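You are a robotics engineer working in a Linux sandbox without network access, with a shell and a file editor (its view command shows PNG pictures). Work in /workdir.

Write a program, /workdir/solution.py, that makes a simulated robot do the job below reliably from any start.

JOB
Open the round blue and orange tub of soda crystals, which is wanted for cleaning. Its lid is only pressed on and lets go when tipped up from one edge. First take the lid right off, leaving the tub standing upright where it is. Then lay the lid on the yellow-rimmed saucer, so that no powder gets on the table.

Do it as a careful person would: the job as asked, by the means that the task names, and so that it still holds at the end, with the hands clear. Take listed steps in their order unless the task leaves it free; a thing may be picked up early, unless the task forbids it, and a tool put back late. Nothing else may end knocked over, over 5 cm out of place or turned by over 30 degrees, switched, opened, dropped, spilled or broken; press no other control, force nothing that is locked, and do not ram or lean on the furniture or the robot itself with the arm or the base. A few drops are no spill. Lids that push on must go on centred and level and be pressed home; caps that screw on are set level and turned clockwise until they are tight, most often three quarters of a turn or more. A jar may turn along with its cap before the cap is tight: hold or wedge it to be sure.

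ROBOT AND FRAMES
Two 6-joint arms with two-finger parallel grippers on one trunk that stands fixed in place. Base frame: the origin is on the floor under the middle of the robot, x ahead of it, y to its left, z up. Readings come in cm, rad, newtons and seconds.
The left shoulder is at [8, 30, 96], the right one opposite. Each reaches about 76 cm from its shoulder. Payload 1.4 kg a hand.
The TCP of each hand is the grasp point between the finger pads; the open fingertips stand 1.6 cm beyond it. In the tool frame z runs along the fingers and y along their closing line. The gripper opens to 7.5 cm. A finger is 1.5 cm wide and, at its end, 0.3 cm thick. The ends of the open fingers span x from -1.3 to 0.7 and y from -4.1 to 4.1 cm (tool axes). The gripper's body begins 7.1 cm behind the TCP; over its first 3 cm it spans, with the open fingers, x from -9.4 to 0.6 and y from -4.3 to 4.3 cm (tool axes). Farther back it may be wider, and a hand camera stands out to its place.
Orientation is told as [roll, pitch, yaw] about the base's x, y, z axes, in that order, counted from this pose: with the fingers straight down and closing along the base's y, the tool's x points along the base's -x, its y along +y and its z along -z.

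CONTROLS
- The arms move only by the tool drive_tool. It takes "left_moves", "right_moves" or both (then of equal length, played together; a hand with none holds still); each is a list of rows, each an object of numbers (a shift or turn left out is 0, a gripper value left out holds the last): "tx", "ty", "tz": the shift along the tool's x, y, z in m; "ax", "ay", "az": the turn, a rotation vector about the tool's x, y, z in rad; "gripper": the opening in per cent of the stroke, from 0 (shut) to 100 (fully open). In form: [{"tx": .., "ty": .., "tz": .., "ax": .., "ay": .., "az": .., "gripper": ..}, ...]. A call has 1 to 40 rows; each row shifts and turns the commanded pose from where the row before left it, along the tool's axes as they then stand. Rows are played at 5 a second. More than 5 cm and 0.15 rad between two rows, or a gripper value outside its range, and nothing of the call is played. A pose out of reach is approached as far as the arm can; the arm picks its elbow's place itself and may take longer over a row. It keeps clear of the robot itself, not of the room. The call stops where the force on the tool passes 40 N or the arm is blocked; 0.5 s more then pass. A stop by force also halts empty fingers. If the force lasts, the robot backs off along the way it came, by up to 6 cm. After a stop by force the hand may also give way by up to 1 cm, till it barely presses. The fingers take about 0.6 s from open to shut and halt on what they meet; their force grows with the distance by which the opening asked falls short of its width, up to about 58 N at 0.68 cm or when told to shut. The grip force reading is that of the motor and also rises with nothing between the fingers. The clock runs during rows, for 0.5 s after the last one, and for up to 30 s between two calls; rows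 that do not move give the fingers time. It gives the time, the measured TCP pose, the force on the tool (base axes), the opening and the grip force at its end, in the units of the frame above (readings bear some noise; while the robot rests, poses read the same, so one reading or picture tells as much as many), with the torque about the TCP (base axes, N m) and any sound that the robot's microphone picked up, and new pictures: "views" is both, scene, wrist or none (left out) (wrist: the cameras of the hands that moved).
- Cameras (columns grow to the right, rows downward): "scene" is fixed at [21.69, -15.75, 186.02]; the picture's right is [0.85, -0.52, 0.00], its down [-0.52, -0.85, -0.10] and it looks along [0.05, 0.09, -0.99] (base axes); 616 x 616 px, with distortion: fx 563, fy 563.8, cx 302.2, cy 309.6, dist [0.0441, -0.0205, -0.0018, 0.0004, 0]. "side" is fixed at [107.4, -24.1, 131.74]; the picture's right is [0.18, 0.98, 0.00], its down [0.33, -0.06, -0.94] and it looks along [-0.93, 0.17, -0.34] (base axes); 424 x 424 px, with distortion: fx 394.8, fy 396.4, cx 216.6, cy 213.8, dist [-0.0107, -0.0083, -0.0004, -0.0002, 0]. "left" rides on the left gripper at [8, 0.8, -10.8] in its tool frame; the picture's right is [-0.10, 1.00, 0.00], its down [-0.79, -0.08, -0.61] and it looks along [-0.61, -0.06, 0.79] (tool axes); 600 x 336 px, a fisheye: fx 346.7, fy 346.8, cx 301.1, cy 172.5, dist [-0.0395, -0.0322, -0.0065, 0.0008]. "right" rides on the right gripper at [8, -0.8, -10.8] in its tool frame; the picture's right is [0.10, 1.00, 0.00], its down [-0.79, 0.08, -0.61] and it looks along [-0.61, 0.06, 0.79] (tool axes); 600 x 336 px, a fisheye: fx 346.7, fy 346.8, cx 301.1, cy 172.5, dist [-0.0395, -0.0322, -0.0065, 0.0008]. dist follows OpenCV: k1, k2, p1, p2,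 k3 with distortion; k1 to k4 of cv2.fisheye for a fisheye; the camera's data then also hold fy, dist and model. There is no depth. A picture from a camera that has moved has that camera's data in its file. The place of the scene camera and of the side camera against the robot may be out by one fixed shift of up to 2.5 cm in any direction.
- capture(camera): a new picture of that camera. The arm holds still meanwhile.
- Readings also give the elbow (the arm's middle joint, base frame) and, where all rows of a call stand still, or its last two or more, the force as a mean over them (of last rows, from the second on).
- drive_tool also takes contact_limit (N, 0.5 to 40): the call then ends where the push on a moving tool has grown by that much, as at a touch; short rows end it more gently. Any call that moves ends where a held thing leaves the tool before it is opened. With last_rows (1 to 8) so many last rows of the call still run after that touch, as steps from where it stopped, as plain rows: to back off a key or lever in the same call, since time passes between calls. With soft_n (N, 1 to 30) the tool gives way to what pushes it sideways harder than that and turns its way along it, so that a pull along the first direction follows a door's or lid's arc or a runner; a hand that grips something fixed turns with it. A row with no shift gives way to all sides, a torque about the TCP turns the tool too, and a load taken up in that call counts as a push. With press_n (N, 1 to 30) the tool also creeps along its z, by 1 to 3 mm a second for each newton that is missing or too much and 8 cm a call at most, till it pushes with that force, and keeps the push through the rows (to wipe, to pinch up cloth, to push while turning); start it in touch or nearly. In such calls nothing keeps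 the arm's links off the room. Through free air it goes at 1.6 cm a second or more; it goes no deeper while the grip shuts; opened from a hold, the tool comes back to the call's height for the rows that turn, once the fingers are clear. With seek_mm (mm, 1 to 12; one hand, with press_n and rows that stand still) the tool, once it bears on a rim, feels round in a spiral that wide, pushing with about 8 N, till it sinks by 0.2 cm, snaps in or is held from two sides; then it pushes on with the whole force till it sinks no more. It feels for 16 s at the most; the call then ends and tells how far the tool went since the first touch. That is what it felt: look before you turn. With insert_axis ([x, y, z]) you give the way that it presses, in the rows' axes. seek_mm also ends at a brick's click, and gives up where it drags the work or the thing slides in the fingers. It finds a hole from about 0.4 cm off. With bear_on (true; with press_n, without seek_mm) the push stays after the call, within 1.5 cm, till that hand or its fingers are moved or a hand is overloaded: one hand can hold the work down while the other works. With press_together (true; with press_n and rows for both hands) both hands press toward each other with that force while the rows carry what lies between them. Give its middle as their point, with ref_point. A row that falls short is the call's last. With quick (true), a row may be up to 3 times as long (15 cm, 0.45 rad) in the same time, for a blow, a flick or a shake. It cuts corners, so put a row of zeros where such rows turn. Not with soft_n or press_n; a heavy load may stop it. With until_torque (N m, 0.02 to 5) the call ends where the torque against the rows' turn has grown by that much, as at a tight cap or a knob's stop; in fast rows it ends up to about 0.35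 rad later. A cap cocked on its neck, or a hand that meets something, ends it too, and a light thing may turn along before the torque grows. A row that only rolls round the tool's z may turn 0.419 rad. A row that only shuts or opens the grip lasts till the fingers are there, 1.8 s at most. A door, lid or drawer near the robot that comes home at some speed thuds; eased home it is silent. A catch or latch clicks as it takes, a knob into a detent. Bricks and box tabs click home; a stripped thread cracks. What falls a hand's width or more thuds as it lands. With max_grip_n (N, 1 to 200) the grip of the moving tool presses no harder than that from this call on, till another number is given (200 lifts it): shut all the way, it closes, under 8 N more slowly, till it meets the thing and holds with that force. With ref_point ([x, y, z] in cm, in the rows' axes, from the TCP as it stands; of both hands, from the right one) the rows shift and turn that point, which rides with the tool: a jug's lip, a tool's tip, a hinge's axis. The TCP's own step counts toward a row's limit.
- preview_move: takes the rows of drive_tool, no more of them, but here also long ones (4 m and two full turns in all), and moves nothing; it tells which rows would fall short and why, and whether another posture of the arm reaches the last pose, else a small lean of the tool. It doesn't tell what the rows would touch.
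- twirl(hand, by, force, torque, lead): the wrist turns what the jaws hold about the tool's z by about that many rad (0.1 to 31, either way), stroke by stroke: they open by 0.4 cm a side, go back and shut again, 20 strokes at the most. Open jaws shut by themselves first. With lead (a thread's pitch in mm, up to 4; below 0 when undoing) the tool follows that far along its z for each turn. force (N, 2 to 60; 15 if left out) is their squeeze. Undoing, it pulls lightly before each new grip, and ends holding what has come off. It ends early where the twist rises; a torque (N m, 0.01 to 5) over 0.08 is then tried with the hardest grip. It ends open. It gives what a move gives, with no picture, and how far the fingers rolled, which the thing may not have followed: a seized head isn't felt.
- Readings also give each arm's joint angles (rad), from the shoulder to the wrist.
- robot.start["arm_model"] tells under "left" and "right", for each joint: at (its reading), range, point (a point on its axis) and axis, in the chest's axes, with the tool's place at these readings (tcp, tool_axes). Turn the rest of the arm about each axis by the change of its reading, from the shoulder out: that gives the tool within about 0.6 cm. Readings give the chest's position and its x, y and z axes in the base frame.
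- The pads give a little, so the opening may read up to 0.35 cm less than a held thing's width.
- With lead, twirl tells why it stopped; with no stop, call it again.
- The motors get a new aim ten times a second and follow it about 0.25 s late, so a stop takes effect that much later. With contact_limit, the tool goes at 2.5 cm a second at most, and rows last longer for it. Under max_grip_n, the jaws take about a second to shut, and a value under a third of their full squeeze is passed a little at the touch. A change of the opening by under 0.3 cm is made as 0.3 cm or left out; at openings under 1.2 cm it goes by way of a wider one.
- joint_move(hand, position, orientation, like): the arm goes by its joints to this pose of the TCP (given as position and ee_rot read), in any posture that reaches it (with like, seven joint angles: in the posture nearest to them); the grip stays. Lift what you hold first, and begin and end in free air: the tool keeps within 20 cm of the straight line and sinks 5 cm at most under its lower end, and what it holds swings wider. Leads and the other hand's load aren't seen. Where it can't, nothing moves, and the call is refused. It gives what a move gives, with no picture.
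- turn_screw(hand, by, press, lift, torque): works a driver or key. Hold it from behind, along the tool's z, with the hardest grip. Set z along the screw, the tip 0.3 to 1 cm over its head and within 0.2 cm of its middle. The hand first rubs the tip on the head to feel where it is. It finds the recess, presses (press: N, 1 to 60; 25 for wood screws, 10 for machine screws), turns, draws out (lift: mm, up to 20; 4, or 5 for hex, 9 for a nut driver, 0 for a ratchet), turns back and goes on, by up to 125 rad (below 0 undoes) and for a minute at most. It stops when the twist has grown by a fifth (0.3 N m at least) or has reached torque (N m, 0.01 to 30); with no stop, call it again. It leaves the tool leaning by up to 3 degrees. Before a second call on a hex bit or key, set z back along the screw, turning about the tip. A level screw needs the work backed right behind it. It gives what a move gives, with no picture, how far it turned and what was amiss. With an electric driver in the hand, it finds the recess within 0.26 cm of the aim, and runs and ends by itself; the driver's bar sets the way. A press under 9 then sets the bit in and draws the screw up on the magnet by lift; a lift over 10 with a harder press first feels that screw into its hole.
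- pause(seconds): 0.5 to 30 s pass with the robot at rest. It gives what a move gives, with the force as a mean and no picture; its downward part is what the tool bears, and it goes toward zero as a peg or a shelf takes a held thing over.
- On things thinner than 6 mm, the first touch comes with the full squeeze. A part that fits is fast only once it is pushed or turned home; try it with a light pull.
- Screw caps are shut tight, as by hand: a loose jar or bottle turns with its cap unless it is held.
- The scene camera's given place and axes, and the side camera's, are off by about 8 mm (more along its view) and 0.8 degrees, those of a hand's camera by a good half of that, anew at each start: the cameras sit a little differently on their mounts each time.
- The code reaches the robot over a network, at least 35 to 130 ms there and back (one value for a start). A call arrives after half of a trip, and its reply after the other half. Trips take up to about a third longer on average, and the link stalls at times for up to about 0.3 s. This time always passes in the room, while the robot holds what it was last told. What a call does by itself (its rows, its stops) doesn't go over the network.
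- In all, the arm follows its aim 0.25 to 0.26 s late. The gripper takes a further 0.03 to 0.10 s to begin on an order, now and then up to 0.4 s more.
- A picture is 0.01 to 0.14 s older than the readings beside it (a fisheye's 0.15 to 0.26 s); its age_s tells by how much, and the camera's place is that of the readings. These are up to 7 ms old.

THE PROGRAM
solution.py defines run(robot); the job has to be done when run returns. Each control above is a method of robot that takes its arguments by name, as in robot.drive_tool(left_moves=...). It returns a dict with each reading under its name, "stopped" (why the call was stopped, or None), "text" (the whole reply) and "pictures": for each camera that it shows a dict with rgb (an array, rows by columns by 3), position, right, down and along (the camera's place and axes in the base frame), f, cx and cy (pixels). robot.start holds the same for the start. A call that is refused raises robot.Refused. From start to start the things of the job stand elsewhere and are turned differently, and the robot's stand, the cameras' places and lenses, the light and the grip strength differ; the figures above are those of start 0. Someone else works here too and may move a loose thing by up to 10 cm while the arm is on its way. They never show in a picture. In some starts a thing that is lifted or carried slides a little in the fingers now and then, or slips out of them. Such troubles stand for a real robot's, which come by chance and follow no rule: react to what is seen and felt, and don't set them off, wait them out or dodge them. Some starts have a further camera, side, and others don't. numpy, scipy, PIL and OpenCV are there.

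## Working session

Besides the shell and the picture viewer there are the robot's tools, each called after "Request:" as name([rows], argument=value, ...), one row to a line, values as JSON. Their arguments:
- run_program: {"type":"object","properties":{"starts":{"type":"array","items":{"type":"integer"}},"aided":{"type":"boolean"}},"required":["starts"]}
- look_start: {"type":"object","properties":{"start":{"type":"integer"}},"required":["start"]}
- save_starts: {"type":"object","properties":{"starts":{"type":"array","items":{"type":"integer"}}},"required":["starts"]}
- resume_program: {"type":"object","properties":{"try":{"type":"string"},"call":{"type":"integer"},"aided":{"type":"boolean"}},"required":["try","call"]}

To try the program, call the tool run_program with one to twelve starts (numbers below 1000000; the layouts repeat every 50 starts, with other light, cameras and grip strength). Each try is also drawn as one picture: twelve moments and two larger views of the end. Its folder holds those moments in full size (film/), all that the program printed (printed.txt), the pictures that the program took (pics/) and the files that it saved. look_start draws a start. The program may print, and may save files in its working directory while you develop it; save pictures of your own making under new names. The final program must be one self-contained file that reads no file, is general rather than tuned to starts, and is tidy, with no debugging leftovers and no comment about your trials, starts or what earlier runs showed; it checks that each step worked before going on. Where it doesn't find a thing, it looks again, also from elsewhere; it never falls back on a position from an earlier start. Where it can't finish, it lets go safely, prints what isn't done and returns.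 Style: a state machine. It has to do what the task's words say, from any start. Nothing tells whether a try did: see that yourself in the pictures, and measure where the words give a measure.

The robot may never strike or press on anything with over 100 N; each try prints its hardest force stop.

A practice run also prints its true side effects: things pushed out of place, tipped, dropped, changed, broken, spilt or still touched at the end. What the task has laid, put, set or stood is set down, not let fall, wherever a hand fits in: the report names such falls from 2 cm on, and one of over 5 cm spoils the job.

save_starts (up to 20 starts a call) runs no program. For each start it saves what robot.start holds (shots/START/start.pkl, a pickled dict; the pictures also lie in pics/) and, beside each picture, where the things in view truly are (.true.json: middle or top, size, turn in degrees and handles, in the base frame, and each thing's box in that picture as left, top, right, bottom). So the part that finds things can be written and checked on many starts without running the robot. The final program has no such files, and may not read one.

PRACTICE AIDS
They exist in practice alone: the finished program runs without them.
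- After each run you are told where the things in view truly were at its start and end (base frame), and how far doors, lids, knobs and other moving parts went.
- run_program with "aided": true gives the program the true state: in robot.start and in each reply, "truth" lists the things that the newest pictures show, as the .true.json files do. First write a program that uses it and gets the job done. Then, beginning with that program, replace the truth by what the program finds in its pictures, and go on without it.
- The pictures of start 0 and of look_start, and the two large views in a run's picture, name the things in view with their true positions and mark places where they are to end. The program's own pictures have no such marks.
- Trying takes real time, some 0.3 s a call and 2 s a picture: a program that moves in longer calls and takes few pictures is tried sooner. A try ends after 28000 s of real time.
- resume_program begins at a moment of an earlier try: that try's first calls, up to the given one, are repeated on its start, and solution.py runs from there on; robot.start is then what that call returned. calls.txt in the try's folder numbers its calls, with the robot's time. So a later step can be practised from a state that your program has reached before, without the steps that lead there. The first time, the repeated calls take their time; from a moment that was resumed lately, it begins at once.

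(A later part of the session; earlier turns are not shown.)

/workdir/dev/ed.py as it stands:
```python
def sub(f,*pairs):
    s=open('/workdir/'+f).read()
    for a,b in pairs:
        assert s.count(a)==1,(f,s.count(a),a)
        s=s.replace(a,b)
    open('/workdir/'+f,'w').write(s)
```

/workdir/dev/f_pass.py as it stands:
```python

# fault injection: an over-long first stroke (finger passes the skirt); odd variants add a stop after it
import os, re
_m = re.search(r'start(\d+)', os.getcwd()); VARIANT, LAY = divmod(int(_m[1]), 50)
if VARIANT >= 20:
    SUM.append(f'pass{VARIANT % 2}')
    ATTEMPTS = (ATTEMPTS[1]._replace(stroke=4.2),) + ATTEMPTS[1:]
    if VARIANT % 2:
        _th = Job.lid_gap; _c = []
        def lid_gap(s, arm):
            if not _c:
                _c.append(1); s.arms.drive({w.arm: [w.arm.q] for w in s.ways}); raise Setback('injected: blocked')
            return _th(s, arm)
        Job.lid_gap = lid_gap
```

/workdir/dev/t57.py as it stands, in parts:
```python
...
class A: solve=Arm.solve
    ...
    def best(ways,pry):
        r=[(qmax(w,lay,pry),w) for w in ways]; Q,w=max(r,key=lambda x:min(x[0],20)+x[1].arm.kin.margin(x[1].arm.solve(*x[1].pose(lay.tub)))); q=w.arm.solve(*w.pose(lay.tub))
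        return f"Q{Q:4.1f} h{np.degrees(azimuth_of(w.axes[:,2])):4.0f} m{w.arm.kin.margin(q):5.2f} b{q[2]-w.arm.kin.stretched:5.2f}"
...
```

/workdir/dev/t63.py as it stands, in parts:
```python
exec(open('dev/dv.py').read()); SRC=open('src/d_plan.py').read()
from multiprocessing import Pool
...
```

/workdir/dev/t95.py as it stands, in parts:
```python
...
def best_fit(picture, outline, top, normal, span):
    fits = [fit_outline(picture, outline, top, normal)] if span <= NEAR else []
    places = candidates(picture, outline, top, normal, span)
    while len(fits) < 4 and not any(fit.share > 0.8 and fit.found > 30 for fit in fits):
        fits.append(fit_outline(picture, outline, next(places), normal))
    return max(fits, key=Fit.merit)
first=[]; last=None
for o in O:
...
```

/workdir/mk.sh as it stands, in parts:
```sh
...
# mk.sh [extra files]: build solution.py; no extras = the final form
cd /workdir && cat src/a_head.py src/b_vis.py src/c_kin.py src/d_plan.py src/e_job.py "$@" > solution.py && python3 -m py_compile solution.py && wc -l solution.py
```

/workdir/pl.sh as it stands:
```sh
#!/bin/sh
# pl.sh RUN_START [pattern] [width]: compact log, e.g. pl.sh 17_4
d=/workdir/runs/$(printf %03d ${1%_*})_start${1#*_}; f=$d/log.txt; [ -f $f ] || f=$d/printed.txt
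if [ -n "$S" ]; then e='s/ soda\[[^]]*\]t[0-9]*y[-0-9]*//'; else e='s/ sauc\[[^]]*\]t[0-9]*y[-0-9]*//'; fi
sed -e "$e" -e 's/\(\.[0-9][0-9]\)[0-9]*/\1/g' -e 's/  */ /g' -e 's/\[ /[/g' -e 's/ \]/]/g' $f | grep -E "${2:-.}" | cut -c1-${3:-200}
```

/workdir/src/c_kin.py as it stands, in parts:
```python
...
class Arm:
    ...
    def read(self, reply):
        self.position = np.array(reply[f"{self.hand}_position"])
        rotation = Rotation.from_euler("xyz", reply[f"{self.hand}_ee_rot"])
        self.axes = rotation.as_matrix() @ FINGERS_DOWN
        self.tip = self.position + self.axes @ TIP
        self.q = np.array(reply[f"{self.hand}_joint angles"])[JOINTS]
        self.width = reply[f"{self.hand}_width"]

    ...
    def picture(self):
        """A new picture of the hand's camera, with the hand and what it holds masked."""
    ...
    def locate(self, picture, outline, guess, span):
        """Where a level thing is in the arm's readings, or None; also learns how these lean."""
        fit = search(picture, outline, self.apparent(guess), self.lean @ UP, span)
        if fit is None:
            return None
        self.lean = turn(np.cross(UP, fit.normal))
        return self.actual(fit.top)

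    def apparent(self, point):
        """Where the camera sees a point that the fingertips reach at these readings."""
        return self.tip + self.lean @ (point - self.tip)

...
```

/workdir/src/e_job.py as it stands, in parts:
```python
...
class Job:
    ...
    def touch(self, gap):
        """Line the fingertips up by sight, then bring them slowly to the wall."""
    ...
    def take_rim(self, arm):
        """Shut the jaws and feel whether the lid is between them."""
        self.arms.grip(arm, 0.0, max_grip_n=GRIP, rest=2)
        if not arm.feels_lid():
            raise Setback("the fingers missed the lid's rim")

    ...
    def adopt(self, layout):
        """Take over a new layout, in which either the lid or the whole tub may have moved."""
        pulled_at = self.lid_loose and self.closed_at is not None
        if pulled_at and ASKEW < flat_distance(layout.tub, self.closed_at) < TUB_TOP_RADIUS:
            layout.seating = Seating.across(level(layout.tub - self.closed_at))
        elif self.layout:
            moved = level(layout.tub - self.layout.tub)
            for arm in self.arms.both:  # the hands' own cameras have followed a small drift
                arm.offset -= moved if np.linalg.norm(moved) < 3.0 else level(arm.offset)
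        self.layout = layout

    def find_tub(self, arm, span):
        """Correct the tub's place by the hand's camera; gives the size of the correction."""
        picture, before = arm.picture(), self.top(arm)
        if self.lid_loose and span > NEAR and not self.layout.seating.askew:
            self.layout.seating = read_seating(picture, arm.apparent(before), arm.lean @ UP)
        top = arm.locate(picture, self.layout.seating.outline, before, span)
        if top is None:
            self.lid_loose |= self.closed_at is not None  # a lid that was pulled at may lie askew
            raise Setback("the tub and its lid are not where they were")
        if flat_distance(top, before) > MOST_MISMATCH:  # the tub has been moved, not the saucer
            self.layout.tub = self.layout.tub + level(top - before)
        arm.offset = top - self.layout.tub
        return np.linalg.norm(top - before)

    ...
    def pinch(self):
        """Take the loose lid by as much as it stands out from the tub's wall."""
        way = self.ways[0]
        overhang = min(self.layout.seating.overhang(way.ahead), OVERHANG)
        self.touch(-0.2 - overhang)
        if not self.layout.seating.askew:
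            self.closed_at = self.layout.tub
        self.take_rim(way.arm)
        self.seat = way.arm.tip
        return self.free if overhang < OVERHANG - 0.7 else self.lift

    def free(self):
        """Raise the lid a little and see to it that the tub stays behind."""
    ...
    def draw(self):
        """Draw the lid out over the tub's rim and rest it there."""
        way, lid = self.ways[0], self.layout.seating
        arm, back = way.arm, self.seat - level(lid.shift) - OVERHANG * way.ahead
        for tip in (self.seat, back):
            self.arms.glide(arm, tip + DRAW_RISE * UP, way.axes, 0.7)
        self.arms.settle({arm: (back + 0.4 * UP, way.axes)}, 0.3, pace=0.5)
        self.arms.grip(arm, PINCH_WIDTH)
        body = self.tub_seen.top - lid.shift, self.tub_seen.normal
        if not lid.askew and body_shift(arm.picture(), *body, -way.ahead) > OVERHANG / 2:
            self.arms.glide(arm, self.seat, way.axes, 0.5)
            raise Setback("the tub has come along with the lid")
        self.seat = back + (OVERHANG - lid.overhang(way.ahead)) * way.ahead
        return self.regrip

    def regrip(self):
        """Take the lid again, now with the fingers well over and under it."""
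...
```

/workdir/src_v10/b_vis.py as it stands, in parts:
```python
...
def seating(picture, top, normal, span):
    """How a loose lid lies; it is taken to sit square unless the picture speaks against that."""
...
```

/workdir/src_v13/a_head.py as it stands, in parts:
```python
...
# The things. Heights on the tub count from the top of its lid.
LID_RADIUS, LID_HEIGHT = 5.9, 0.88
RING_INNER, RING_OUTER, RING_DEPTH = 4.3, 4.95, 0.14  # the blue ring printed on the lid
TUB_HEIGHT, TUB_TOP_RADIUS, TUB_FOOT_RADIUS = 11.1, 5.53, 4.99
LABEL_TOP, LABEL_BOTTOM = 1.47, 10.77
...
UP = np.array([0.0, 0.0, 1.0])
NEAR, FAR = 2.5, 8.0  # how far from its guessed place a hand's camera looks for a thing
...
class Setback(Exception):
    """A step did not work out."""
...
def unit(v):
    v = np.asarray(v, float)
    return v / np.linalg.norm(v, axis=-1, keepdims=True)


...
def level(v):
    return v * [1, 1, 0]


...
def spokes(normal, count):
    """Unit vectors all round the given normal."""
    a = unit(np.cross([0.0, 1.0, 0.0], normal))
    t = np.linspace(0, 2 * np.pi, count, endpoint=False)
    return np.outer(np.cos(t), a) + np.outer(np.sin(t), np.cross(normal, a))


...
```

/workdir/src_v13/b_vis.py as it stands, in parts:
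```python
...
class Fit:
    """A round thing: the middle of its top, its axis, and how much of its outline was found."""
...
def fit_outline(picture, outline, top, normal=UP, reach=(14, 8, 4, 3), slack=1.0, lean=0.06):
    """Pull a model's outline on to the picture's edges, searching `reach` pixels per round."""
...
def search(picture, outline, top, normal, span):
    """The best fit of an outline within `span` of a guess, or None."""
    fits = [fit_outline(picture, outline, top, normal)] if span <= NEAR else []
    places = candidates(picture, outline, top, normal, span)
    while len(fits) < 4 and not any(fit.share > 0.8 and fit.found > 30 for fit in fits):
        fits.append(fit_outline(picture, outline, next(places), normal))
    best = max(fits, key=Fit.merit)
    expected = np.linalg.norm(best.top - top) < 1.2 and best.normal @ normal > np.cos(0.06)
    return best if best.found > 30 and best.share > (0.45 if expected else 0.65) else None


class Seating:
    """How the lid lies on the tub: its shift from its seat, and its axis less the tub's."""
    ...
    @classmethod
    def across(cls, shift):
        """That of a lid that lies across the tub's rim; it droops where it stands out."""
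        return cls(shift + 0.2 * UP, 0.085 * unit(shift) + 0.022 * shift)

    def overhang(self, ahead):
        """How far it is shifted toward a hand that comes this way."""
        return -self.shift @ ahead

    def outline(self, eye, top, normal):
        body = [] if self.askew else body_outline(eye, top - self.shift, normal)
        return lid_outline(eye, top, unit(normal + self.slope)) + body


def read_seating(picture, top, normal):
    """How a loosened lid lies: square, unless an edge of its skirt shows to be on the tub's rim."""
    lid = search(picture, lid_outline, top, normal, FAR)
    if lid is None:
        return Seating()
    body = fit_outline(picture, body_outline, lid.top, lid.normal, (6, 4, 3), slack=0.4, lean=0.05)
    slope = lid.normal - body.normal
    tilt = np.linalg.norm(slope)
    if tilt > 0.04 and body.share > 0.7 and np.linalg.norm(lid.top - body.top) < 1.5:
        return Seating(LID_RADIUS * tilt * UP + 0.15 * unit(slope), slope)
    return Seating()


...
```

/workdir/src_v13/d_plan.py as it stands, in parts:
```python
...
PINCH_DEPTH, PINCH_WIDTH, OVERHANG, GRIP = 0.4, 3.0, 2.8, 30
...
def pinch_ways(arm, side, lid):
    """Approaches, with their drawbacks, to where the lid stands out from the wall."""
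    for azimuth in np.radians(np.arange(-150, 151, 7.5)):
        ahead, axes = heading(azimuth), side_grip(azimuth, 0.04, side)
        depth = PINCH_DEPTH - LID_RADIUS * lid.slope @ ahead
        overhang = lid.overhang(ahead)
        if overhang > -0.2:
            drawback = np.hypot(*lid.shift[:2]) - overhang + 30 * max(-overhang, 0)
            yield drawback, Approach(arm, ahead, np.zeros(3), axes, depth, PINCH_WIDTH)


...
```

```bash
cd /workdir && cp -r src src_v14 && cat > /tmp/e.py <<'E'
exec(open('/workdir/dev/ed.py').read())
sub('src/b_vis.py',
('''    """The best fit of an outline within `span` of a guess, or None."""''','''    """The best fit of an outline within `span` of a guess."""'''),
('''    best = max(fits, key=Fit.merit)
    expected = np.linalg.norm(best.top - top) < 1.2 and best.normal @ normal > np.cos(0.06)
    return best if best.found > 30 and best.share > (0.45 if expected else 0.65) else None
''','''    return max(fits, key=Fit.merit)
'''),
('''    def across(cls, shift):
        """That of a lid that lies across the tub's rim; it droops where it stands out."""
        return cls(shift + 0.2 * UP, 0.085 * unit(shift) + 0.022 * shift)
''','''    def cocked(cls, shift):
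        """That of a shifted lid: its skirt rests on the tub's rim and droops where it is free."""
        slope = 0.09 * np.tanh(4 * np.linalg.norm(shift)) * unit(shift) + 0.02 * shift
        return cls(shift + 0.38 * UP, slope)
'''),
('''        return -self.shift @ ahead

''','''        return -self.shift @ ahead

    def droop(self, ahead):
        """How far its edge toward such a hand lies below its middle."""
        return -LID_RADIUS * self.slope @ ahead

'''),
('''    """How a loosened lid lies: square, unless an edge of its skirt shows to be on the tub's rim."""
    lid = search(picture, lid_outline, top, normal, FAR)
    if lid is None:
        return Seating()
    body = fit_outline(picture, body_outline, lid.top, lid.normal, (6, 4, 3), slack=0.4, lean=0.05)
    slope = lid.normal - body.normal
    tilt = np.linalg.norm(slope)
    if tilt > 0.04 and body.share > 0.7 and np.linalg.norm(lid.top - body.top) < 1.5:
        return Seating(LID_RADIUS * tilt * UP + 0.15 * unit(slope), slope)
    return Seating()
''','''    """How a loosened lid lies, as a close look from the side shows it."""
    square = Seating(LOOSE_RISE * UP)
    if search(picture, square.outline, top, normal, NEAR).share > 0.8:
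        return square
    lid = search(picture, lid_outline, top, normal, NEAR)

    def merit(seating):
        fit = fit_outline(picture, seating.outline, lid.top, unit(lid.normal - seating.slope), (6, 3))
        return fit.merit() * fit.share

    cocked = [Seating.cocked(size * way) for size in (0.2, 0.65) for way in spokes(UP, 12)]
    return max([square, Seating(), *cocked], key=merit)
'''))
sub('src/a_head.py',
('''LID_RADIUS, LID_HEIGHT = 5.9, 0.88
''','''LID_RADIUS, LID_HEIGHT = 5.9, 0.88
LOOSE_RISE = 0.13  # a loose lid lies this much higher than one that is pressed on
'''))
sub('src/c_kin.py',
('''        fit = search(picture, outline, self.apparent(guess), self.lean @ UP, span)
        if fit is None:
            return None
''','''        top, normal = self.apparent(guess), self.lean @ UP
        fit = search(picture, outline, top, normal, span)
        expected = np.linalg.norm(fit.top - top) < 1.2 and fit.normal @ normal > np.cos(0.06)
        if fit.found <= 30 or fit.share <= (0.45 if expected else 0.65):
            return None
'''))
sub('src/d_plan.py',
('''        depth = PINCH_DEPTH - LID_RADIUS * lid.slope @ ahead
        overhang = lid.overhang(ahead)
''','''        depth, overhang = PINCH_DEPTH + lid.droop(ahead), lid.overhang(ahead)
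'''))
sub('src/e_job.py',
('''            layout.seating = Seating.across(level(layout.tub - self.closed_at))
        elif self.layout:
''','''            layout.seating = Seating.cocked(level(layout.tub - self.closed_at))
        elif self.layout:
            if self.lid_loose and not self.layout.seating.askew:
                layout.seating = self.layout.seating
'''),
('''        picture, before = arm.picture(), self.top(arm)
        if self.lid_loose and span > NEAR and not self.layout.seating.askew:
            self.layout.seating = read_seating(picture, arm.apparent(before), arm.lean @ UP)
        top = arm.locate(picture, self.layout.seating.outline, before, span)
''','''        before = self.top(arm)
        top = arm.locate(arm.picture(), self.layout.seating.outline, before, span)
'''),
('''        way = self.ways[0]
        overhang = min(self.layout.seating.overhang(way.ahead), OVERHANG)
        self.touch(-0.2 - overhang)
        if not self.layout.seating.askew:
            self.closed_at = self.layout.tub
        self.take_rim(way.arm)
        self.seat = way.arm.tip
''','''        way, lid = self.ways[0], self.layout.seating
        arm, planned = way.arm, lid.overhang(way.ahead)
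        if not lid.askew:
            lid = read_seating(arm.picture(), arm.apparent(self.top(arm)), arm.lean @ UP)
            self.layout.seating, way.depth = lid, PINCH_DEPTH + lid.droop(way.ahead)
        overhang = min(lid.overhang(way.ahead), OVERHANG)
        if overhang < min(planned, 0) - 0.08:
            raise Setback("the lid lies shifted away from the hand")
        self.touch(-0.2 - overhang)
        if not lid.askew:
            self.closed_at = self.layout.tub
        self.take_rim(arm)
        self.seat = arm.tip
'''))
E
python3 /tmp/e.py && awk 'length>100{print FILENAME": "FNR}' src/*.py; cat dev/f_inj.py
```

```text
src/b_vis.py: 332

import os, re
_m = re.search(r'start(\d+)', os.getcwd()); VARIANT, LAY = divmod(int(_m[1]), 50); VARIANT %= 10
SUM.append(f'var{VARIANT}')
DIR = heading(LAY * 2.4)
COUNT = {}
def _after(name, nth, fn):
    g = getattr(Job, name)
    def h(s, *a, **k):
        v = g(s, *a, **k); COUNT[name] = COUNT.get(name, 0) + 1
        if COUNT[name] == nth: print('   INJECT', name, DIR); fn(s)
        return v
    setattr(Job, name, h)
def _tub(s): s.layout.tub = s.layout.tub + 9.5 * DIR
def _sau(s): s.layout.saucer = s.layout.saucer + 9.5 * DIR
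def _late(s): s.saucer = s.saucer + 8 * DIR; s.layout.saucer = s.layout.saucer + 8 * DIR
if VARIANT == 0: _after('survey', 1, _tub)
if VARIANT == 1: _after('survey', 2, _sau)
if VARIANT == 2: _after('survey', 2, _tub)
if VARIANT == 3:
    _mv = Job.move_to
    def move_to(s, gap, **k):
        if 'widths' in k and not COUNT:
            COUNT['x'] = 1; print('   INJECT descent', DIR)
            for a in s.arms.both: a.offset = a.offset + 4.5 * DIR
        return _mv(s, gap, **k)
    Job.move_to = move_to
if VARIANT == 4: _after('carry', 1, _late)
if VARIANT == 5:
    _loc = Arm.locate
    def locate(s, p, outline, *a):
        if outline is saucer_outline:
            COUNT['s'] = COUNT.get('s', 0) + 1
            if COUNT['s'] <= 2: return None
        return _loc(s, p, outline, *a)
    Arm.locate = locate
def _drop(s, tip):
    way = s.ways[0]; arm = way.arm
    s.arms.drive({arm: arm.straight(tip, way.axes)}, pace=0.7)
    s.arms.grip(arm, 2.6); s.arms.drive({arm: arm.straight(arm.tip - 3.5 * way.ahead * (VARIANT == 8), way.axes)}, pace=3.5); s.arms.grip(arm, 0.0)
    print('   INJECT drop'); raise Setback('injected slip')
def _instead(name, fn):
    g = getattr(Job, name)
    def h(s):
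        COUNT[name] = COUNT.get(name, 0) + 1
        return fn(s) if COUNT[name] == 1 else g(s)
    setattr(Job, name, h)
if VARIANT == 6: _instead('draw', lambda s: _drop(s, s.seat + 3.0 * UP))
if VARIANT == 7:
    def _d7(s):
        way = s.ways[0]; s.arms.drive({way.arm: way.arm.straight(s.seat + 3.6 * UP, way.axes)}, pace=0.7)
        _drop(s, s.seat + 3.6 * UP - 1.8 * way.ahead)
    _instead('draw', _d7)
if VARIANT == 8:
    def _d8(s):
        way = s.ways[0]; way.arm.holds_lid = s.lid_off = True
        _drop(s, s.seat + 3.0 * UP + 1.5 * way.ahead)
    _instead('lift', _d8)
```

```bash
cd /workdir && cat > /tmp/e.py <<'E'
exec(open('/workdir/dev/ed.py').read())
sub('src/b_vis.py',
('''        fit = fit_outline(picture, seating.outline, lid.top, unit(lid.normal - seating.slope), (6, 3))
''','''        axis = unit(lid.normal - seating.slope)
        fit = fit_outline(picture, seating.outline, lid.top, axis, (6, 3))
'''),
('''for size in (0.2, 0.65) for way''','''for size in (0.2, 0.6, 1.05) for way'''))
E
python3 /tmp/e.py && awk 'length>100{print FILENAME": "FNR}' src/*.py
python3 - <<'E'
a=open('/workdir/dev/f_inj.py').read(); b=open('/workdir/dev/f_pass.py').read()
open('/workdir/dev/f_both.py','w').write(f"\nimport os, re\n_n = int(re.search(r'start(\\d+)', os.getcwd())[1])\nif 1000 <= _n < 2000: exec({b!r})\nelif _n < 1000: exec({a!r})\n")
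E
./mk.sh dev/dbg.py dev/f_both.py
```

```text
1591 solution.py
```

Request:
run_program(starts=[804,810,815,822,833,839,841,848,1001,1058,1137,1143], aided=true)

```text
start 804: the program ran to its end; ended at 597 s after 278 calls; force stops 0; side effects: none; picture: runs/061_start804/film.png
truly, at the start (base frame, cm): soda crystals tub middle [36.4, -20.1, 94.0], turned 156.0 degrees; lid middle [36.4, -20.1, 99.2], turned 156.0 degrees; saucer middle [44.0, -3.9, 89.5], turned -93.0 degrees; ramekin middle [53.8, -42.0, 90.9], turned -90.0 degrees; monitor power button middle [40.8, -81.6, 103.6], slid to -0.0 (shut 0.0, open 0.2); round stool seat middle [9.0, -56.0, 64.3], turned to -0.0 degrees (shut -1350.0, open 4050.0)
truly, at the end (base frame, cm): soda crystals tub middle [36.9, -20.5, 94.0], turned 154.0 degrees; lid middle [36.9, -21.4, 99.6], turned 153.0 degrees; saucer middle [44.0, -3.9, 89.5], turned -93.0 degrees; ramekin middle [53.8, -42.0, 90.9], turned -90.0 degrees; monitor power button middle [40.8, -81.6, 103.6], slid to -0.0 (shut 0.0, open 0.2)
truly, parts that move: monitor power button slides from 0 (shut) to 2 (open) mm: -0 at the start, -0 to -0 on the way, -0 at the end; round stool seat turns from -1350 (shut) to 4050 (open) degrees: -0 at the start, -0 to -0 on the way, -0 at the end
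! draw: injected slip
! pinch: the lid lies shifted away from the hand
! pinch: the tub and its lid are not where they were
! pinch: the tub and its lid are not where they were
! pinch: the fingers missed the lid's rim
! pinch: the fingers missed the lid's rim
! pinch: the fingers missed the lid's rim
! pinch: the fingers missed the lid's rim
Not done: take the lid off the tub and lay it on the saucer (the fingers missed the lid's rim).
! var6 Q12+ lid off 18.9 z99.6 t6 n278

start 810: the program ran to its end; ended at 153 s after 104 calls; force stops 0; side effects: none; picture: runs/061_start810/film.png
truly, at the start (base frame, cm): soda crystals tub middle [61.1, -14.2, 94.0], turned -15.0 degrees; lid middle [61.1, -14.2, 99.2], turned -15.0 degrees; saucer middle [43.6, 3.0, 89.5], turned -17.0 degrees; monitor power button middle [40.8, -86.6, 103.6], slid to -0.0 (shut 0.0, open 0.2); ramekin middle [65.0, -43.9, 90.9], turned -90.0 degrees; round stool seat middle [9.0, -61.0, 64.3], turned to -0.0 degrees (shut -1350.0, open 4050.0)
truly, at the end (base frame, cm): soda crystals tub middle [61.7, -14.6, 94.0], turned -16.0 degrees; lid middle [43.1, 2.5, 90.7], turned -16.0 degrees; saucer middle [44.0, 3.5, 89.5], turned -15.0 degrees; ramekin middle [65.0, -43.9, 90.9], turned -90.0 degrees; monitor power button middle [40.8, -86.6, 103.6], slid to -0.0 (shut 0.0, open 0.2)
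truly, parts that move: monitor power button slides from 0 (shut) to 2 (open) mm: -0 at the start, -0 to -0 on the way, -0 at the end; round stool seat turns from -1350 (shut) to 4050 (open) degrees: -0 at the start, -0 to -0 on the way, -0 at the end
! draw: injected slip
! var6 Q12+ lid off 1.3 z90.7 t7 n104

start 815: the program ran to its end; ended at 151 s after 106 calls; force stops 0; side effects: none; picture: runs/061_start815/film.png
truly, at the start (base frame, cm): soda crystals tub middle [51.9, -14.4, 94.0], turned -44.0 degrees; lid middle [51.9, -14.4, 99.2], turned -44.0 degrees; saucer middle [50.5, 18.7, 89.5], turned -173.0 degrees; round stool seat middle [14.0, -56.0, 64.3], turned to -0.0 degrees (shut -1350.0, open 4050.0); ramekin middle [70.0, -33.5, 90.9], turned -90.0 degrees
truly, at the end (base frame, cm): soda crystals tub middle [53.2, -14.2, 94.0], turned -43.0 degrees; lid middle [49.3, 18.1, 90.7], turned -54.0 degrees; saucer middle [50.4, 18.7, 89.5], turned -174.0 degrees; ramekin middle [70.0, -33.5, 90.9], turned -90.0 degrees
truly, parts that move: round stool seat turns from -1350 (shut) to 4050 (open) degrees: -0 at the start, -0 to -0 on the way, -0 at the end
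! draw: injected slip
! var6 Q12+ lid off 1.3 z90.7 t5 n106

start 822: the program ran to its end; ended at 151 s after 104 calls; force stops 0; side effects: none; picture: runs/061_start822/film.png
truly, at the start (base frame, cm): soda crystals tub middle [45.8, -10.9, 94.0], turned 82.0 degrees; lid middle [45.8, -10.9, 99.2], turned 82.0 degrees; saucer middle [54.1, 17.3, 89.5], turned -142.0 degrees; round stool seat middle [14.0, -56.0, 64.3], turned to -0.0 degrees (shut -1350.0, open 4050.0); ramekin middle [70.0, -31.2, 90.9], turned -90.0 degrees
truly, at the end (base frame, cm): soda crystals tub middle [46.4, -11.4, 94.0], turned 81.0 degrees; lid middle [53.1, 16.8, 90.7], turned 62.0 degrees; saucer middle [54.2, 17.4, 89.5], turned -143.0 degrees; ramekin middle [70.0, -31.2, 90.9], turned -90.0 degrees
truly, parts that move: round stool seat turns from -1350 (shut) to 4050 (open) degrees: -0 at the start, -0 to -0 on the way, -0 at the end
! draw: injected slip
! var6 Q12+ lid off 1.3 z90.7 t7 n104

start 833: the program ran to its end; ended at 144 s after 93 calls; force stops 0; side effects: none; picture: runs/061_start833/film.png
truly, at the start (base frame, cm): soda crystals tub middle [40.3, -11.7, 94.0], turned 162.0 degrees; lid middle [40.3, -11.7, 99.2], turned 162.0 degrees; saucer middle [38.7, 10.9, 89.5], turned 66.0 degrees; ramekin middle [52.1, -42.0, 90.9], turned -90.0 degrees; monitor power button middle [40.8, -81.6, 103.6], slid to -0.0 (shut 0.0, open 0.2); round stool seat middle [9.0, -56.0, 64.3], turned to -0.0 degrees (shut -1350.0, open 4050.0)
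truly, at the end (base frame, cm): soda crystals tub middle [40.7, -11.6, 94.0], turned 160.0 degrees; lid middle [37.9, 11.4, 90.8], turned -169.0 degrees; saucer middle [38.8, 10.5, 89.5], turned 64.0 degrees; ramekin middle [52.1, -42.0, 90.9], turned -90.0 degrees; monitor power button middle [40.8, -81.6, 103.6], slid to -0.0 (shut 0.0, open 0.2)
truly, parts that move: monitor power button slides from 0 (shut) to 2 (open) mm: -0 at the start, -0 to -0 on the way, -0 at the end; round stool seat turns from -1350 (shut) to 4050 (open) degrees: -0 at the start, -0 to -0 on the way, -0 at the end
! draw: injected slip
! var6 Q12+ lid off 1.3 z90.8 t6 n93

start 839: the program ran to its end; ended at 202 s after 128 calls; force stops 0; side effects: none; picture: runs/061_start839/film.png
truly, at the start (base frame, cm): soda crystals tub middle [66.6, -5.6, 94.0], turned -22.0 degrees; lid middle [66.6, -5.6, 99.2], turned -22.0 degrees; saucer middle [42.1, 8.5, 89.5], turned 72.0 degrees; ramekin middle [70.0, -36.7, 90.9], turned -90.0 degrees; round stool seat middle [14.0, -61.0, 64.3], turned to -0.0 degrees (shut -1350.0, open 4050.0)
truly, at the end (base frame, cm): soda crystals tub middle [67.3, -5.6, 94.0], turned -25.0 degrees; lid middle [41.5, 7.6, 90.7], turned 54.0 degrees; saucer middle [41.9, 8.6, 89.5], turned 77.0 degrees; ramekin middle [70.0, -36.7, 90.9], turned -90.0 degrees
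truly, parts that move: round stool seat turns from -1350 (shut) to 4050 (open) degrees: -0 at the start, -0 to -0 on the way, -0 at the end
! draw: injected slip
! pinch: the tub and its lid are not where they were
! var6 Q12+ lid off 1.1 z90.7 t6 n128

start 841: the program ran to its end; ended at 202 s after 123 calls; force stops 0; side effects: none; picture: runs/061_start841/film.png
truly, at the start (base frame, cm): soda crystals tub middle [61.8, -19.0, 94.0], turned -107.0 degrees; lid middle [61.8, -19.0, 99.2], turned -107.0 degrees; saucer middle [63.7, 19.0, 89.5], turned 140.0 degrees; round stool seat middle [34.0, -51.0, 64.3], turned to -0.0 degrees (shut -1350.0, open 4050.0); ramekin middle [79.3, -37.0, 90.9], turned -90.0 degrees
truly, at the end (base frame, cm): soda crystals tub middle [63.1, -19.6, 94.0], turned -109.0 degrees; lid middle [63.2, 17.6, 90.7], turned -98.0 degrees; saucer middle [63.6, 18.7, 89.5], turned 139.0 degrees
truly, parts that move: round stool seat turns from -1350 (shut) to 4050 (open) degrees: -0 at the start, -0 to -0 on the way, -0 at the end
! draw: injected slip
! pinch: the lid lies shifted away from the hand
! var6 Q12+ lid off 1.2 z90.7 t5 n123

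start 848: the program ran to its end; ended at 183 s after 121 calls; force stops 0; side effects: none; picture: runs/061_start848/film.png
truly, at the start (base frame, cm): soda crystals tub middle [53.4, -1.4, 94.0], turned -127.0 degrees; lid middle [53.4, -1.4, 99.2], turned -127.0 degrees; saucer middle [58.5, 23.5, 89.5], turned 48.0 degrees; monitor power button middle [40.8, -76.6, 103.6], slid to -0.0 (shut 0.0, open 0.2); round stool seat middle [9.0, -51.0, 64.3], turned to -0.0 degrees (shut -1350.0, open 4050.0)
truly, at the end (base frame, cm): soda crystals tub middle [54.2, -2.0, 94.0], turned -126.0 degrees; lid middle [57.5, 24.1, 90.8], turned -165.0 degrees; saucer middle [58.8, 23.3, 89.5], turned 44.0 degrees
truly, parts that move: monitor power button slides from 0 (shut) to 2 (open) mm: -0 at the start, -0 to -0 on the way, -0 at the end; round stool seat turns from -1350 (shut) to 4050 (open) degrees: -0 at the start, -0 to -0 on the way, -0 at the end
! draw: injected slip
! pinch: the lid lies shifted away from the hand
! var6 Q12+ lid off 1.5 z90.8 t7 n121

start 1001: the program ran to its end; ended at 287 s after 171 calls; force stops 0; side effects: none; picture: runs/061_start1001/film.png
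truly, at the start (base frame, cm): soda crystals tub middle [47.8, -18.1, 94.0], turned 87.0 degrees; lid middle [47.8, -18.1, 99.2], turned 87.0 degrees; saucer middle [40.7, 16.2, 89.5], turned 47.0 degrees; ramekin middle [53.0, -42.0, 90.9], turned -90.0 degrees; monitor power button middle [40.8, -81.6, 103.6], slid to -0.0 (shut 0.0, open 0.2); round stool seat middle [9.0, -56.0, 64.3], turned to -0.0 degrees (shut -1350.0, open 4050.0)
truly, at the end (base frame, cm): soda crystals tub middle [47.7, -18.8, 94.0], turned 83.0 degrees; lid middle [40.8, 15.4, 90.7], turned 112.0 degrees; saucer middle [40.6, 16.2, 89.5], turned 45.0 degrees; ramekin middle [53.0, -42.0, 90.9], turned -90.0 degrees; monitor power button middle [40.8, -81.6, 103.6], slid to -0.0 (shut 0.0, open 0.2)
truly, parts that move: monitor power button slides from 0 (shut) to 2 (open) mm: -0 at the start, -0 to -0 on the way, -0 at the end; round stool seat turns from -1350 (shut) to 4050 (open) degrees: -0 at the start, -0 to -0 on the way, -0 at the end
! pinch: the lid lies shifted away from the hand
! pinch: the lid lies shifted away from the hand
! free: the lid does not come off
! clamp: the tub and its lid are not where they were
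! pinch: the lid lies shifted away from the hand
! pass0 Q16+ lid off 0.8 z90.7 t4 n171

start 1058: the program ran to its end; ended at 151 s after 104 calls; force stops 0; side effects: none; picture: runs/061_start1058/film.png
truly, at the start (base frame, cm): soda crystals tub middle [52.5, -17.9, 94.0], turned -50.0 degrees; lid middle [52.5, -17.9, 99.2], turned -50.0 degrees; saucer middle [38.8, 21.9, 89.5], turned -80.0 degrees; monitor power button middle [40.8, -76.6, 103.6], slid to -0.0 (shut 0.0, open 0.2); round stool seat middle [9.0, -51.0, 64.3], turned to -0.0 degrees (shut -1350.0, open 4050.0)
truly, at the end (base frame, cm): soda crystals tub middle [52.1, -16.3, 94.0], turned -51.0 degrees; lid middle [38.0, 21.5, 90.8], turned -36.0 degrees; saucer middle [39.1, 22.5, 89.5], turned -82.0 degrees; monitor power button middle [40.8, -76.6, 103.6], slid to -0.0 (shut 0.0, open 0.2); ramekin middle [65.0, -32.8, 90.9], turned -90.0 degrees
truly, parts that move: monitor power button slides from 0 (shut) to 2 (open) mm: -0 at the start, -0 to -0 on the way, -0 at the end; round stool seat turns from -1350 (shut) to 4050 (open) degrees: -0 at the start, -0 to -0 on the way, -0 at the end
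! pry: injected: blocked
! pass1 E lid off 1.5 z90.8 t8 n104

start 1137: the program ran to its end; ended at 110 s after 79 calls; force stops 0; side effects: none; picture: runs/061_start1137/film.png
truly, at the start (base frame, cm): soda crystals tub middle [52.9, -12.7, 94.0], turned 117.0 degrees; lid middle [52.9, -12.7, 99.2], turned 117.0 degrees; saucer middle [49.4, 16.0, 89.5], turned -175.0 degrees; monitor power button middle [40.8, -81.6, 103.6], slid to -0.0 (shut 0.0, open 0.2); round stool seat middle [9.0, -56.0, 64.3], turned to -0.0 degrees (shut -1350.0, open 4050.0)
truly, at the end (base frame, cm): soda crystals tub middle [53.1, -13.0, 94.0], turned 115.0 degrees; lid middle [49.1, 16.7, 90.7], turned 141.0 degrees; saucer middle [49.7, 15.5, 89.5], turned -179.0 degrees; ramekin middle [65.0, -29.7, 90.9], turned -90.0 degrees
truly, parts that move: monitor power button slides from 0 (shut) to 2 (open) mm: -0 at the start, -0 to -0 on the way, -0 at the end; round stool seat turns from -1350 (shut) to 4050 (open) degrees: -0 at the start, -0 to -0 on the way, -0 at the end
! pass0 Q16+ lid off 1.3 z90.7 t6 n79

start 1143: the program ran to its end; ended at 114 s after 82 calls; force stops 0; side effects: none; picture: runs/061_start1143/film.png
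truly, at the start (base frame, cm): soda crystals tub middle [61.3, -11.7, 94.0], turned -177.0 degrees; lid middle [61.3, -11.7, 99.2], turned -177.0 degrees; saucer middle [59.5, 18.2, 89.5], turned 81.0 degrees; monitor power button middle [40.8, -81.6, 103.6], slid to -0.0 (shut 0.0, open 0.2); round stool seat middle [9.0, -56.0, 64.3], turned to -0.0 degrees (shut -1350.0, open 4050.0)
truly, at the end (base frame, cm): soda crystals tub middle [62.2, -12.6, 94.0], turned -178.0 degrees; lid middle [58.5, 19.0, 90.8], turned -153.0 degrees; saucer middle [59.6, 17.9, 89.5], turned 78.0 degrees
truly, parts that move: monitor power button slides from 0 (shut) to 2 (open) mm: -0 at the start, -0 to -0 on the way, -0 at the end; round stool seat turns from -1350 (shut) to 4050 (open) degrees: -0 at the start, -0 to -0 on the way, -0 at the end
! pass0 Q16+ lid off 1.6 z90.8 t7 n82
```

```bash
cd /workdir && ./pl.sh 61_804 '^[a-z!]|PLAN|seating|locate|INJECT|w0\.[0-9]* F' 170 | sed -n '/INJECT/,$p' | grep -v '^survey\|^recover\|^sight' | head -90
```

```text
 INJECT drop
! draw: injected slip
 PLAN [39.02 -23.27 98.16] [45.73 -5.34 88.96] left in -75 hd -75 dip 2 s-1.00 off[-2.22 1.94 2.52] [0. 0. 0.13]
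 locate [37.32 -23.29 102.23]
 PLAN [39.02 -23.27 98.16] [45.73 -5.34 88.96] left in -75 hd -75 dip 2 s-1.00 off[-1.71 -0.02 4.08] [0. 0. 0.13]
 locate [37.42 -23.34 102.05]
pinch
 seating [-0. -1.05 0.38] [-0. -6.36 -0.]
! pinch: the lid lies shifted away from the hand
 PLAN [39.02 -23.27 98.16] [45.73 -5.34 88.96] right in 60 hd 60 dip 2 s1.00 off[-2.4 3.54 1.93] [-0. -1.05 0.38]
 locate [37.27 -21.43 100.19]
 PLAN [39.02 -23.27 98.16] [45.73 -5.34 88.96] right in 68 hd 68 dip 2 s-1.00 off[-1.75 1.83 2.03] [-0. -1.05 0.38]
 locate [36.97 -21.06 100.]
pinch
 seating [-0. -1.05 0.38] [-0. -6.36 -0.]
 locate [37.27 -21.41 100.67]
 locate None
! pinch: the tub and its lid are not where they were
 PLAN [39.02 -23.27 98.16] [45.73 -5.34 88.96] right in 60 hd 60 dip 2 s-1.00 off[-1.76 1.86 2.51] [-0. -1.05 0.38]
 locate [37.12 -20.84 100.13]
 PLAN [39.02 -23.27 98.16] [45.73 -5.34 88.96] right in 68 hd 68 dip 2 s-1.00 off[-1.9 2.43 1.97] [-0. -1.05 0.38]
 locate [36.95 -21.01 100.03]
pinch
 seating [-0. -1.05 0.38] [-0. -6.36 -0.]
 locate [37.24 -21.37 100.66]
 locate None
! pinch: the tub and its lid are not where they were
 PLAN [39.02 -23.27 98.16] [45.73 -5.34 88.96] right in 60 hd 60 dip 2 s-1.00 off[-1.78 1.89 2.5] [-0. -1.05 0.38]
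 locate [37.19 -20.99 100.02]
 PLAN [39.02 -23.27 98.16] [45.73 -5.34 88.96] right in 68 hd 68 dip 2 s-1.00 off[-1.84 2.28 1.86] [-0. -1.05 0.38]
 locate [36.97 -21.04 100.02]
pinch
 seating [-0. -1.05 0.38] [-0. -6.36 -0.]
 locate [37.16 -21.36 100.68]
 locate [37.12 -22.18 100.6]
 locate [37.15 -22.18 100.54]
 #153 t289 | r [30.15 -23.84 95.49] e[-3.76 1.71 -1.75] w0.00 F[-1 3 0] m0.09 soda[36.8,-20.5,94.0]t0y154 lid[36.8,-21.4,99.6]t6y153
! pinch: the fingers missed the lid's rim
 PLAN [39.02 -23.27 98.16] [45.73 -5.34 88.96] right in 60 hd 60 dip 2 s-1.00 off[-1.87 1.08 2.39] [-0. -1.05 0.38]
 locate [37.2 -20.98 100.11]
 PLAN [39.02 -23.27 98.16] [45.73 -5.34 88.96] right in 68 hd 68 dip 2 s-1.00 off[-1.82 2.29 1.95] [-0. -1.05 0.38]
 locate [37.07 -21.02 100.]
pinch
 seating [-0. -1.05 0.38] [-0. -6.36 -0.]
 locate [37.32 -21.31 100.66]
 locate [37.32 -22.12 100.38]
 locate [37.3 -22.12 100.42]
 #192 t368 | r [29.77 -23.93 95.26] e[-4.03 1.51 -1.92] w0.00 F[0 0 -1] m0.10 soda[36.8,-20.5,94.0]t0y154 lid[36.8,-21.4,99.6]t6y153
! pinch: the fingers missed the lid's rim
 PLAN [39.02 -23.27 98.16] [45.73 -5.34 88.96] right in 60 hd 60 dip 2 s-1.00 off[-1.73 1.15 2.26] [-0. -1.05 0.38]
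 locate [37.18 -20.86 100.04]
 PLAN [39.02 -23.27 98.16] [45.73 -5.34 88.96] right in 68 hd 68 dip 2 s-1.00 off[-1.85 2.41 1.88] [-0. -1.05 0.38]
 locate [37.03 -20.93 100.03]
pinch
 seating [-0. -1.05 0.38] [-0. -6.36 -0.]
 locate [37.33 -21.28 100.68]
 locate [37.19 -22.11 100.59]
 locate [37.2 -22.12 100.57]
 #231 t445 | r [30.27 -23.89 95.55] e[-3.72 1.66 -1.66] w0.00 F[-1 0 -1] m0.08 soda[36.9,-20.5,94.0]t0y154 lid[36.9,-21.4,99.6]t6y153
! pinch: the fingers missed the lid's rim
 PLAN [39.26 -23.27 98.16] [45.73 -5.34 88.96] right in 60 hd 60 dip 2 s-1.00 off[-2.06 1.15 2.42] [-0. -1.05 0.38]
 locate [37.31 -20.98 100.08]
 PLAN [39.26 -23.27 98.16] [45.73 -5.34 88.96] right in 68 hd 68 dip 2 s-1.00 off[-1.95 2.28 1.92] [-0. -1.05 0.38]
 locate [37.16 -21.02 100.03]
pinch
 seating [-0. -1.05 0.38] [-0. -6.36 -0.]
 locate [37.41 -21.26 100.69]
 locate [37.4 -21.64 100.13]
 locate [37.29 -21.58 100.2]
 #273 t586 | r [26.17 -19.71 102.9] e[-2.26 1.08 4.95] w0.00 F[0 0 -1] m0.02 soda[36.9,-20.5,94.0]t0y154 lid[36.9,-21.4,99.6]t6y153
! pinch: the fingers missed the lid's rim
finish
! var6 Q12+ lid off 18.9 z99.6 t6 n278
```

```bash
cd /workdir && ./pl.sh 61_1001 '^[a-z!]|PLAN|seating|locate|INJECT|gap|cap (left|right)' 150 | sed -n '/unclamp/,$p' | grep -v '^survey\|^recover\|^sight' | head -70
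```

```text
unclamp
 PLAN [49.75 -19.22 101.37] [41.58 15.92 92.17] right in 45 hd 45 dip 2 s1.00 off[-2.01 1.45 -0.9] [0. 0. 0.]
 #41 cap right soda[47.9,-18.5,94.0]t0y85 lid[48.0,-18.1,99.6]t5y89
 locate [46.04 -17.19 102.33]
 PLAN [49.75 -19.22 101.37] [41.58 15.92 92.17] right in 38 hd 38 dip 2 s1.00 off[-3.71 2.03 0.95] [0. 0. 0.]
 #43 cap right soda[47.9,-18.5,94.0]t0y85 lid[48.0,-18.1,99.6]t5y89
 locate [46.37 -17.32 102.51]
pinch
 #45 cap right soda[47.9,-18.5,94.0]t0y85 lid[48.0,-18.1,99.6]t5y89
 seating [0. 0.6 0.38] [0. 5.76 0.]
! pinch: the lid lies shifted away from the hand
 PLAN [49.75 -19.22 101.37] [41.58 15.92 92.17] right in 0 hd 0 dip 2 s-1.00 off[-3.38 1.9 1.13] [0. 0.6 0.38]
 #54 cap right soda[47.9,-18.5,94.0]t0y85 lid[48.0,-18.1,99.6]t5y89
 locate [45.77 -18.2 102.52]
 PLAN [49.75 -19.22 101.37] [41.58 15.92 92.17] right in -7 hd -7 dip 2 s-1.00 off[-3.98 1.02 1.14] [0. 0.6 0.38]
 #56 cap right soda[47.9,-18.5,94.0]t0y85 lid[48.0,-18.1,99.6]t5y89
 locate [45.87 -18.11 101.99]
pinch
 #58 cap right soda[47.9,-18.5,94.0]t0y85 lid[48.0,-18.1,99.6]t5y89
 seating [0.3 0.52 0.38] [2.88 4.99 0.]
! pinch: the lid lies shifted away from the hand
 PLAN [49.75 -19.22 101.37] [41.58 15.92 92.17] right in -23 hd -23 dip 2 s1.00 off[-3.88 1.11 0.62] [0.3 0.52 0.38]
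 #67 cap right soda[47.9,-18.5,94.0]t0y85 lid[48.0,-18.1,99.6]t5y89
 locate [45.42 -18.24 101.99]
 PLAN [49.75 -19.22 101.37] [41.58 15.92 92.17] right in -23 hd -23 dip 2 s1.00 off[-4.33 0.98 0.62] [0.3 0.52 0.38]
 #69 cap right soda[47.9,-18.5,94.0]t0y85 lid[48.0,-18.1,99.6]t5y89
 locate [45.32 -18.36 102.02]
pinch
 #71 cap right soda[47.9,-18.5,94.0]t0y85 lid[48.0,-18.1,99.6]t5y89
 seating [0.3 0.52 0.38] [2.88 4.99 0.]
 #72 cap right soda[47.9,-18.5,94.0]t0y85 lid[48.0,-18.1,99.6]t5y89
 locate [45.49 -18.48 102.24]
free
 #77 cap right soda[48.2,-18.5,94.0]t0y84 lid[48.2,-18.1,99.7]t4y87
 #82 cap right soda[47.4,-18.5,94.2]t3y84 lid[47.7,-18.3,100.1]t5y87
 lid_gap 0.19
! free: the lid does not come off
 PLAN [50.21 -19.22 101.37] [41.58 15.92 92.17] left in -105 hd -85 dip -4 s0.98 off[-3.47 0.19 0.18] | right in 75 hd 75 dip 36 s0.00 off[-4.72 0.74 
 #95 cap left soda[47.6,-18.5,94.0]t0y85 lid[48.3,-18.2,99.6]t6y88
 locate [48.27 -18.39 101.05]
 #96 cap right soda[47.6,-18.5,94.0]t0y85 lid[48.3,-18.2,99.6]t6y88
 locate [49.45 -17.8 102.16]
 PLAN [50.21 -19.22 101.37] [41.58 15.92 92.17] left in -110 hd -80 dip -2 s0.98 off[-1.94 0.83 -0.32] | right in 70 hd 70 dip 36 s0.00 off[-0.76 1.42
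 #98 cap left soda[47.6,-18.5,94.0]t0y85 lid[48.3,-18.2,99.6]t6y88
 locate [48.2 -18.49 101.09]
 #99 cap right soda[47.6,-18.5,94.0]t0y85 lid[48.3,-18.2,99.6]t6y88
 locate [49.53 -17.6 102.06]
clamp
 #101 cap left soda[47.6,-18.5,94.0]t0y85 lid[48.3,-18.1,99.6]t6y88
 locate [46.87 -19.15 101.22]
 #103 cap left soda[47.6,-18.5,94.0]t0y85 lid[48.3,-18.1,99.6]t6y88
 locate [46.97 -18.93 101.25]
 #104 cap right soda[47.6,-18.5,94.0]t0y85 lid[48.3,-18.1,99.6]t6y88
 locate None
! clamp: the tub and its lid are not where they were
 PLAN [50.21 -19.22 101.37] [41.58 15.92 92.17] right in 53 hd 52 dip 2 s-1.00 off[-0.68 1.62 0.68] [0. 0. 0.]
 #113 cap right soda[47.6,-18.5,94.0]t0y85 lid[48.3,-18.1,99.6]t6y88
 locate [47.25 -17.99 104.17]
 PLAN [50.21 -19.22 101.37] [41.58 15.92 92.17] right in 53 hd 52 dip 2 s-1.00 off[-2.97 1.23 2.8] [0. 0. 0.]
 #115 cap right soda[47.6,-18.5,94.0]t0y85 lid[48.3,-18.1,99.6]t6y88
 locate [47.83 -17.7 103.92]
pinch
 #117 cap right soda[47.6,-18.5,94.0]t0y85 lid[48.3,-18.1,99.6]t6y88
 seating [0.91 0.52 0.38] [5.51 3.18 0.]
! pinch: the lid lies shifted away from the hand
 PLAN [50.21 -19.22 101.37] [41.58 15.92 92.17] left in -90 hd -90 dip 2 s1.00 off[-3.24 0.29 -0.13] [0.91 0.52 0.38]
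 #126 cap left soda[47.6,-18.5,94.0]t0y85 lid[48.3,-18.1,99.6]t6y88
 locate [47.27 -19.21 101.38]
 PLAN [50.21 -19.22 101.37] [41.58 15.92 92.17] left in -90 hd -90 dip 2 s-1.00 off[-2.94 0. 0.01] [0.91 0.52 0.38]
 #128 cap left soda[47.6,-18.5,94.0]t0y85 lid[48.3,-18.1,99.6]t6y88
```

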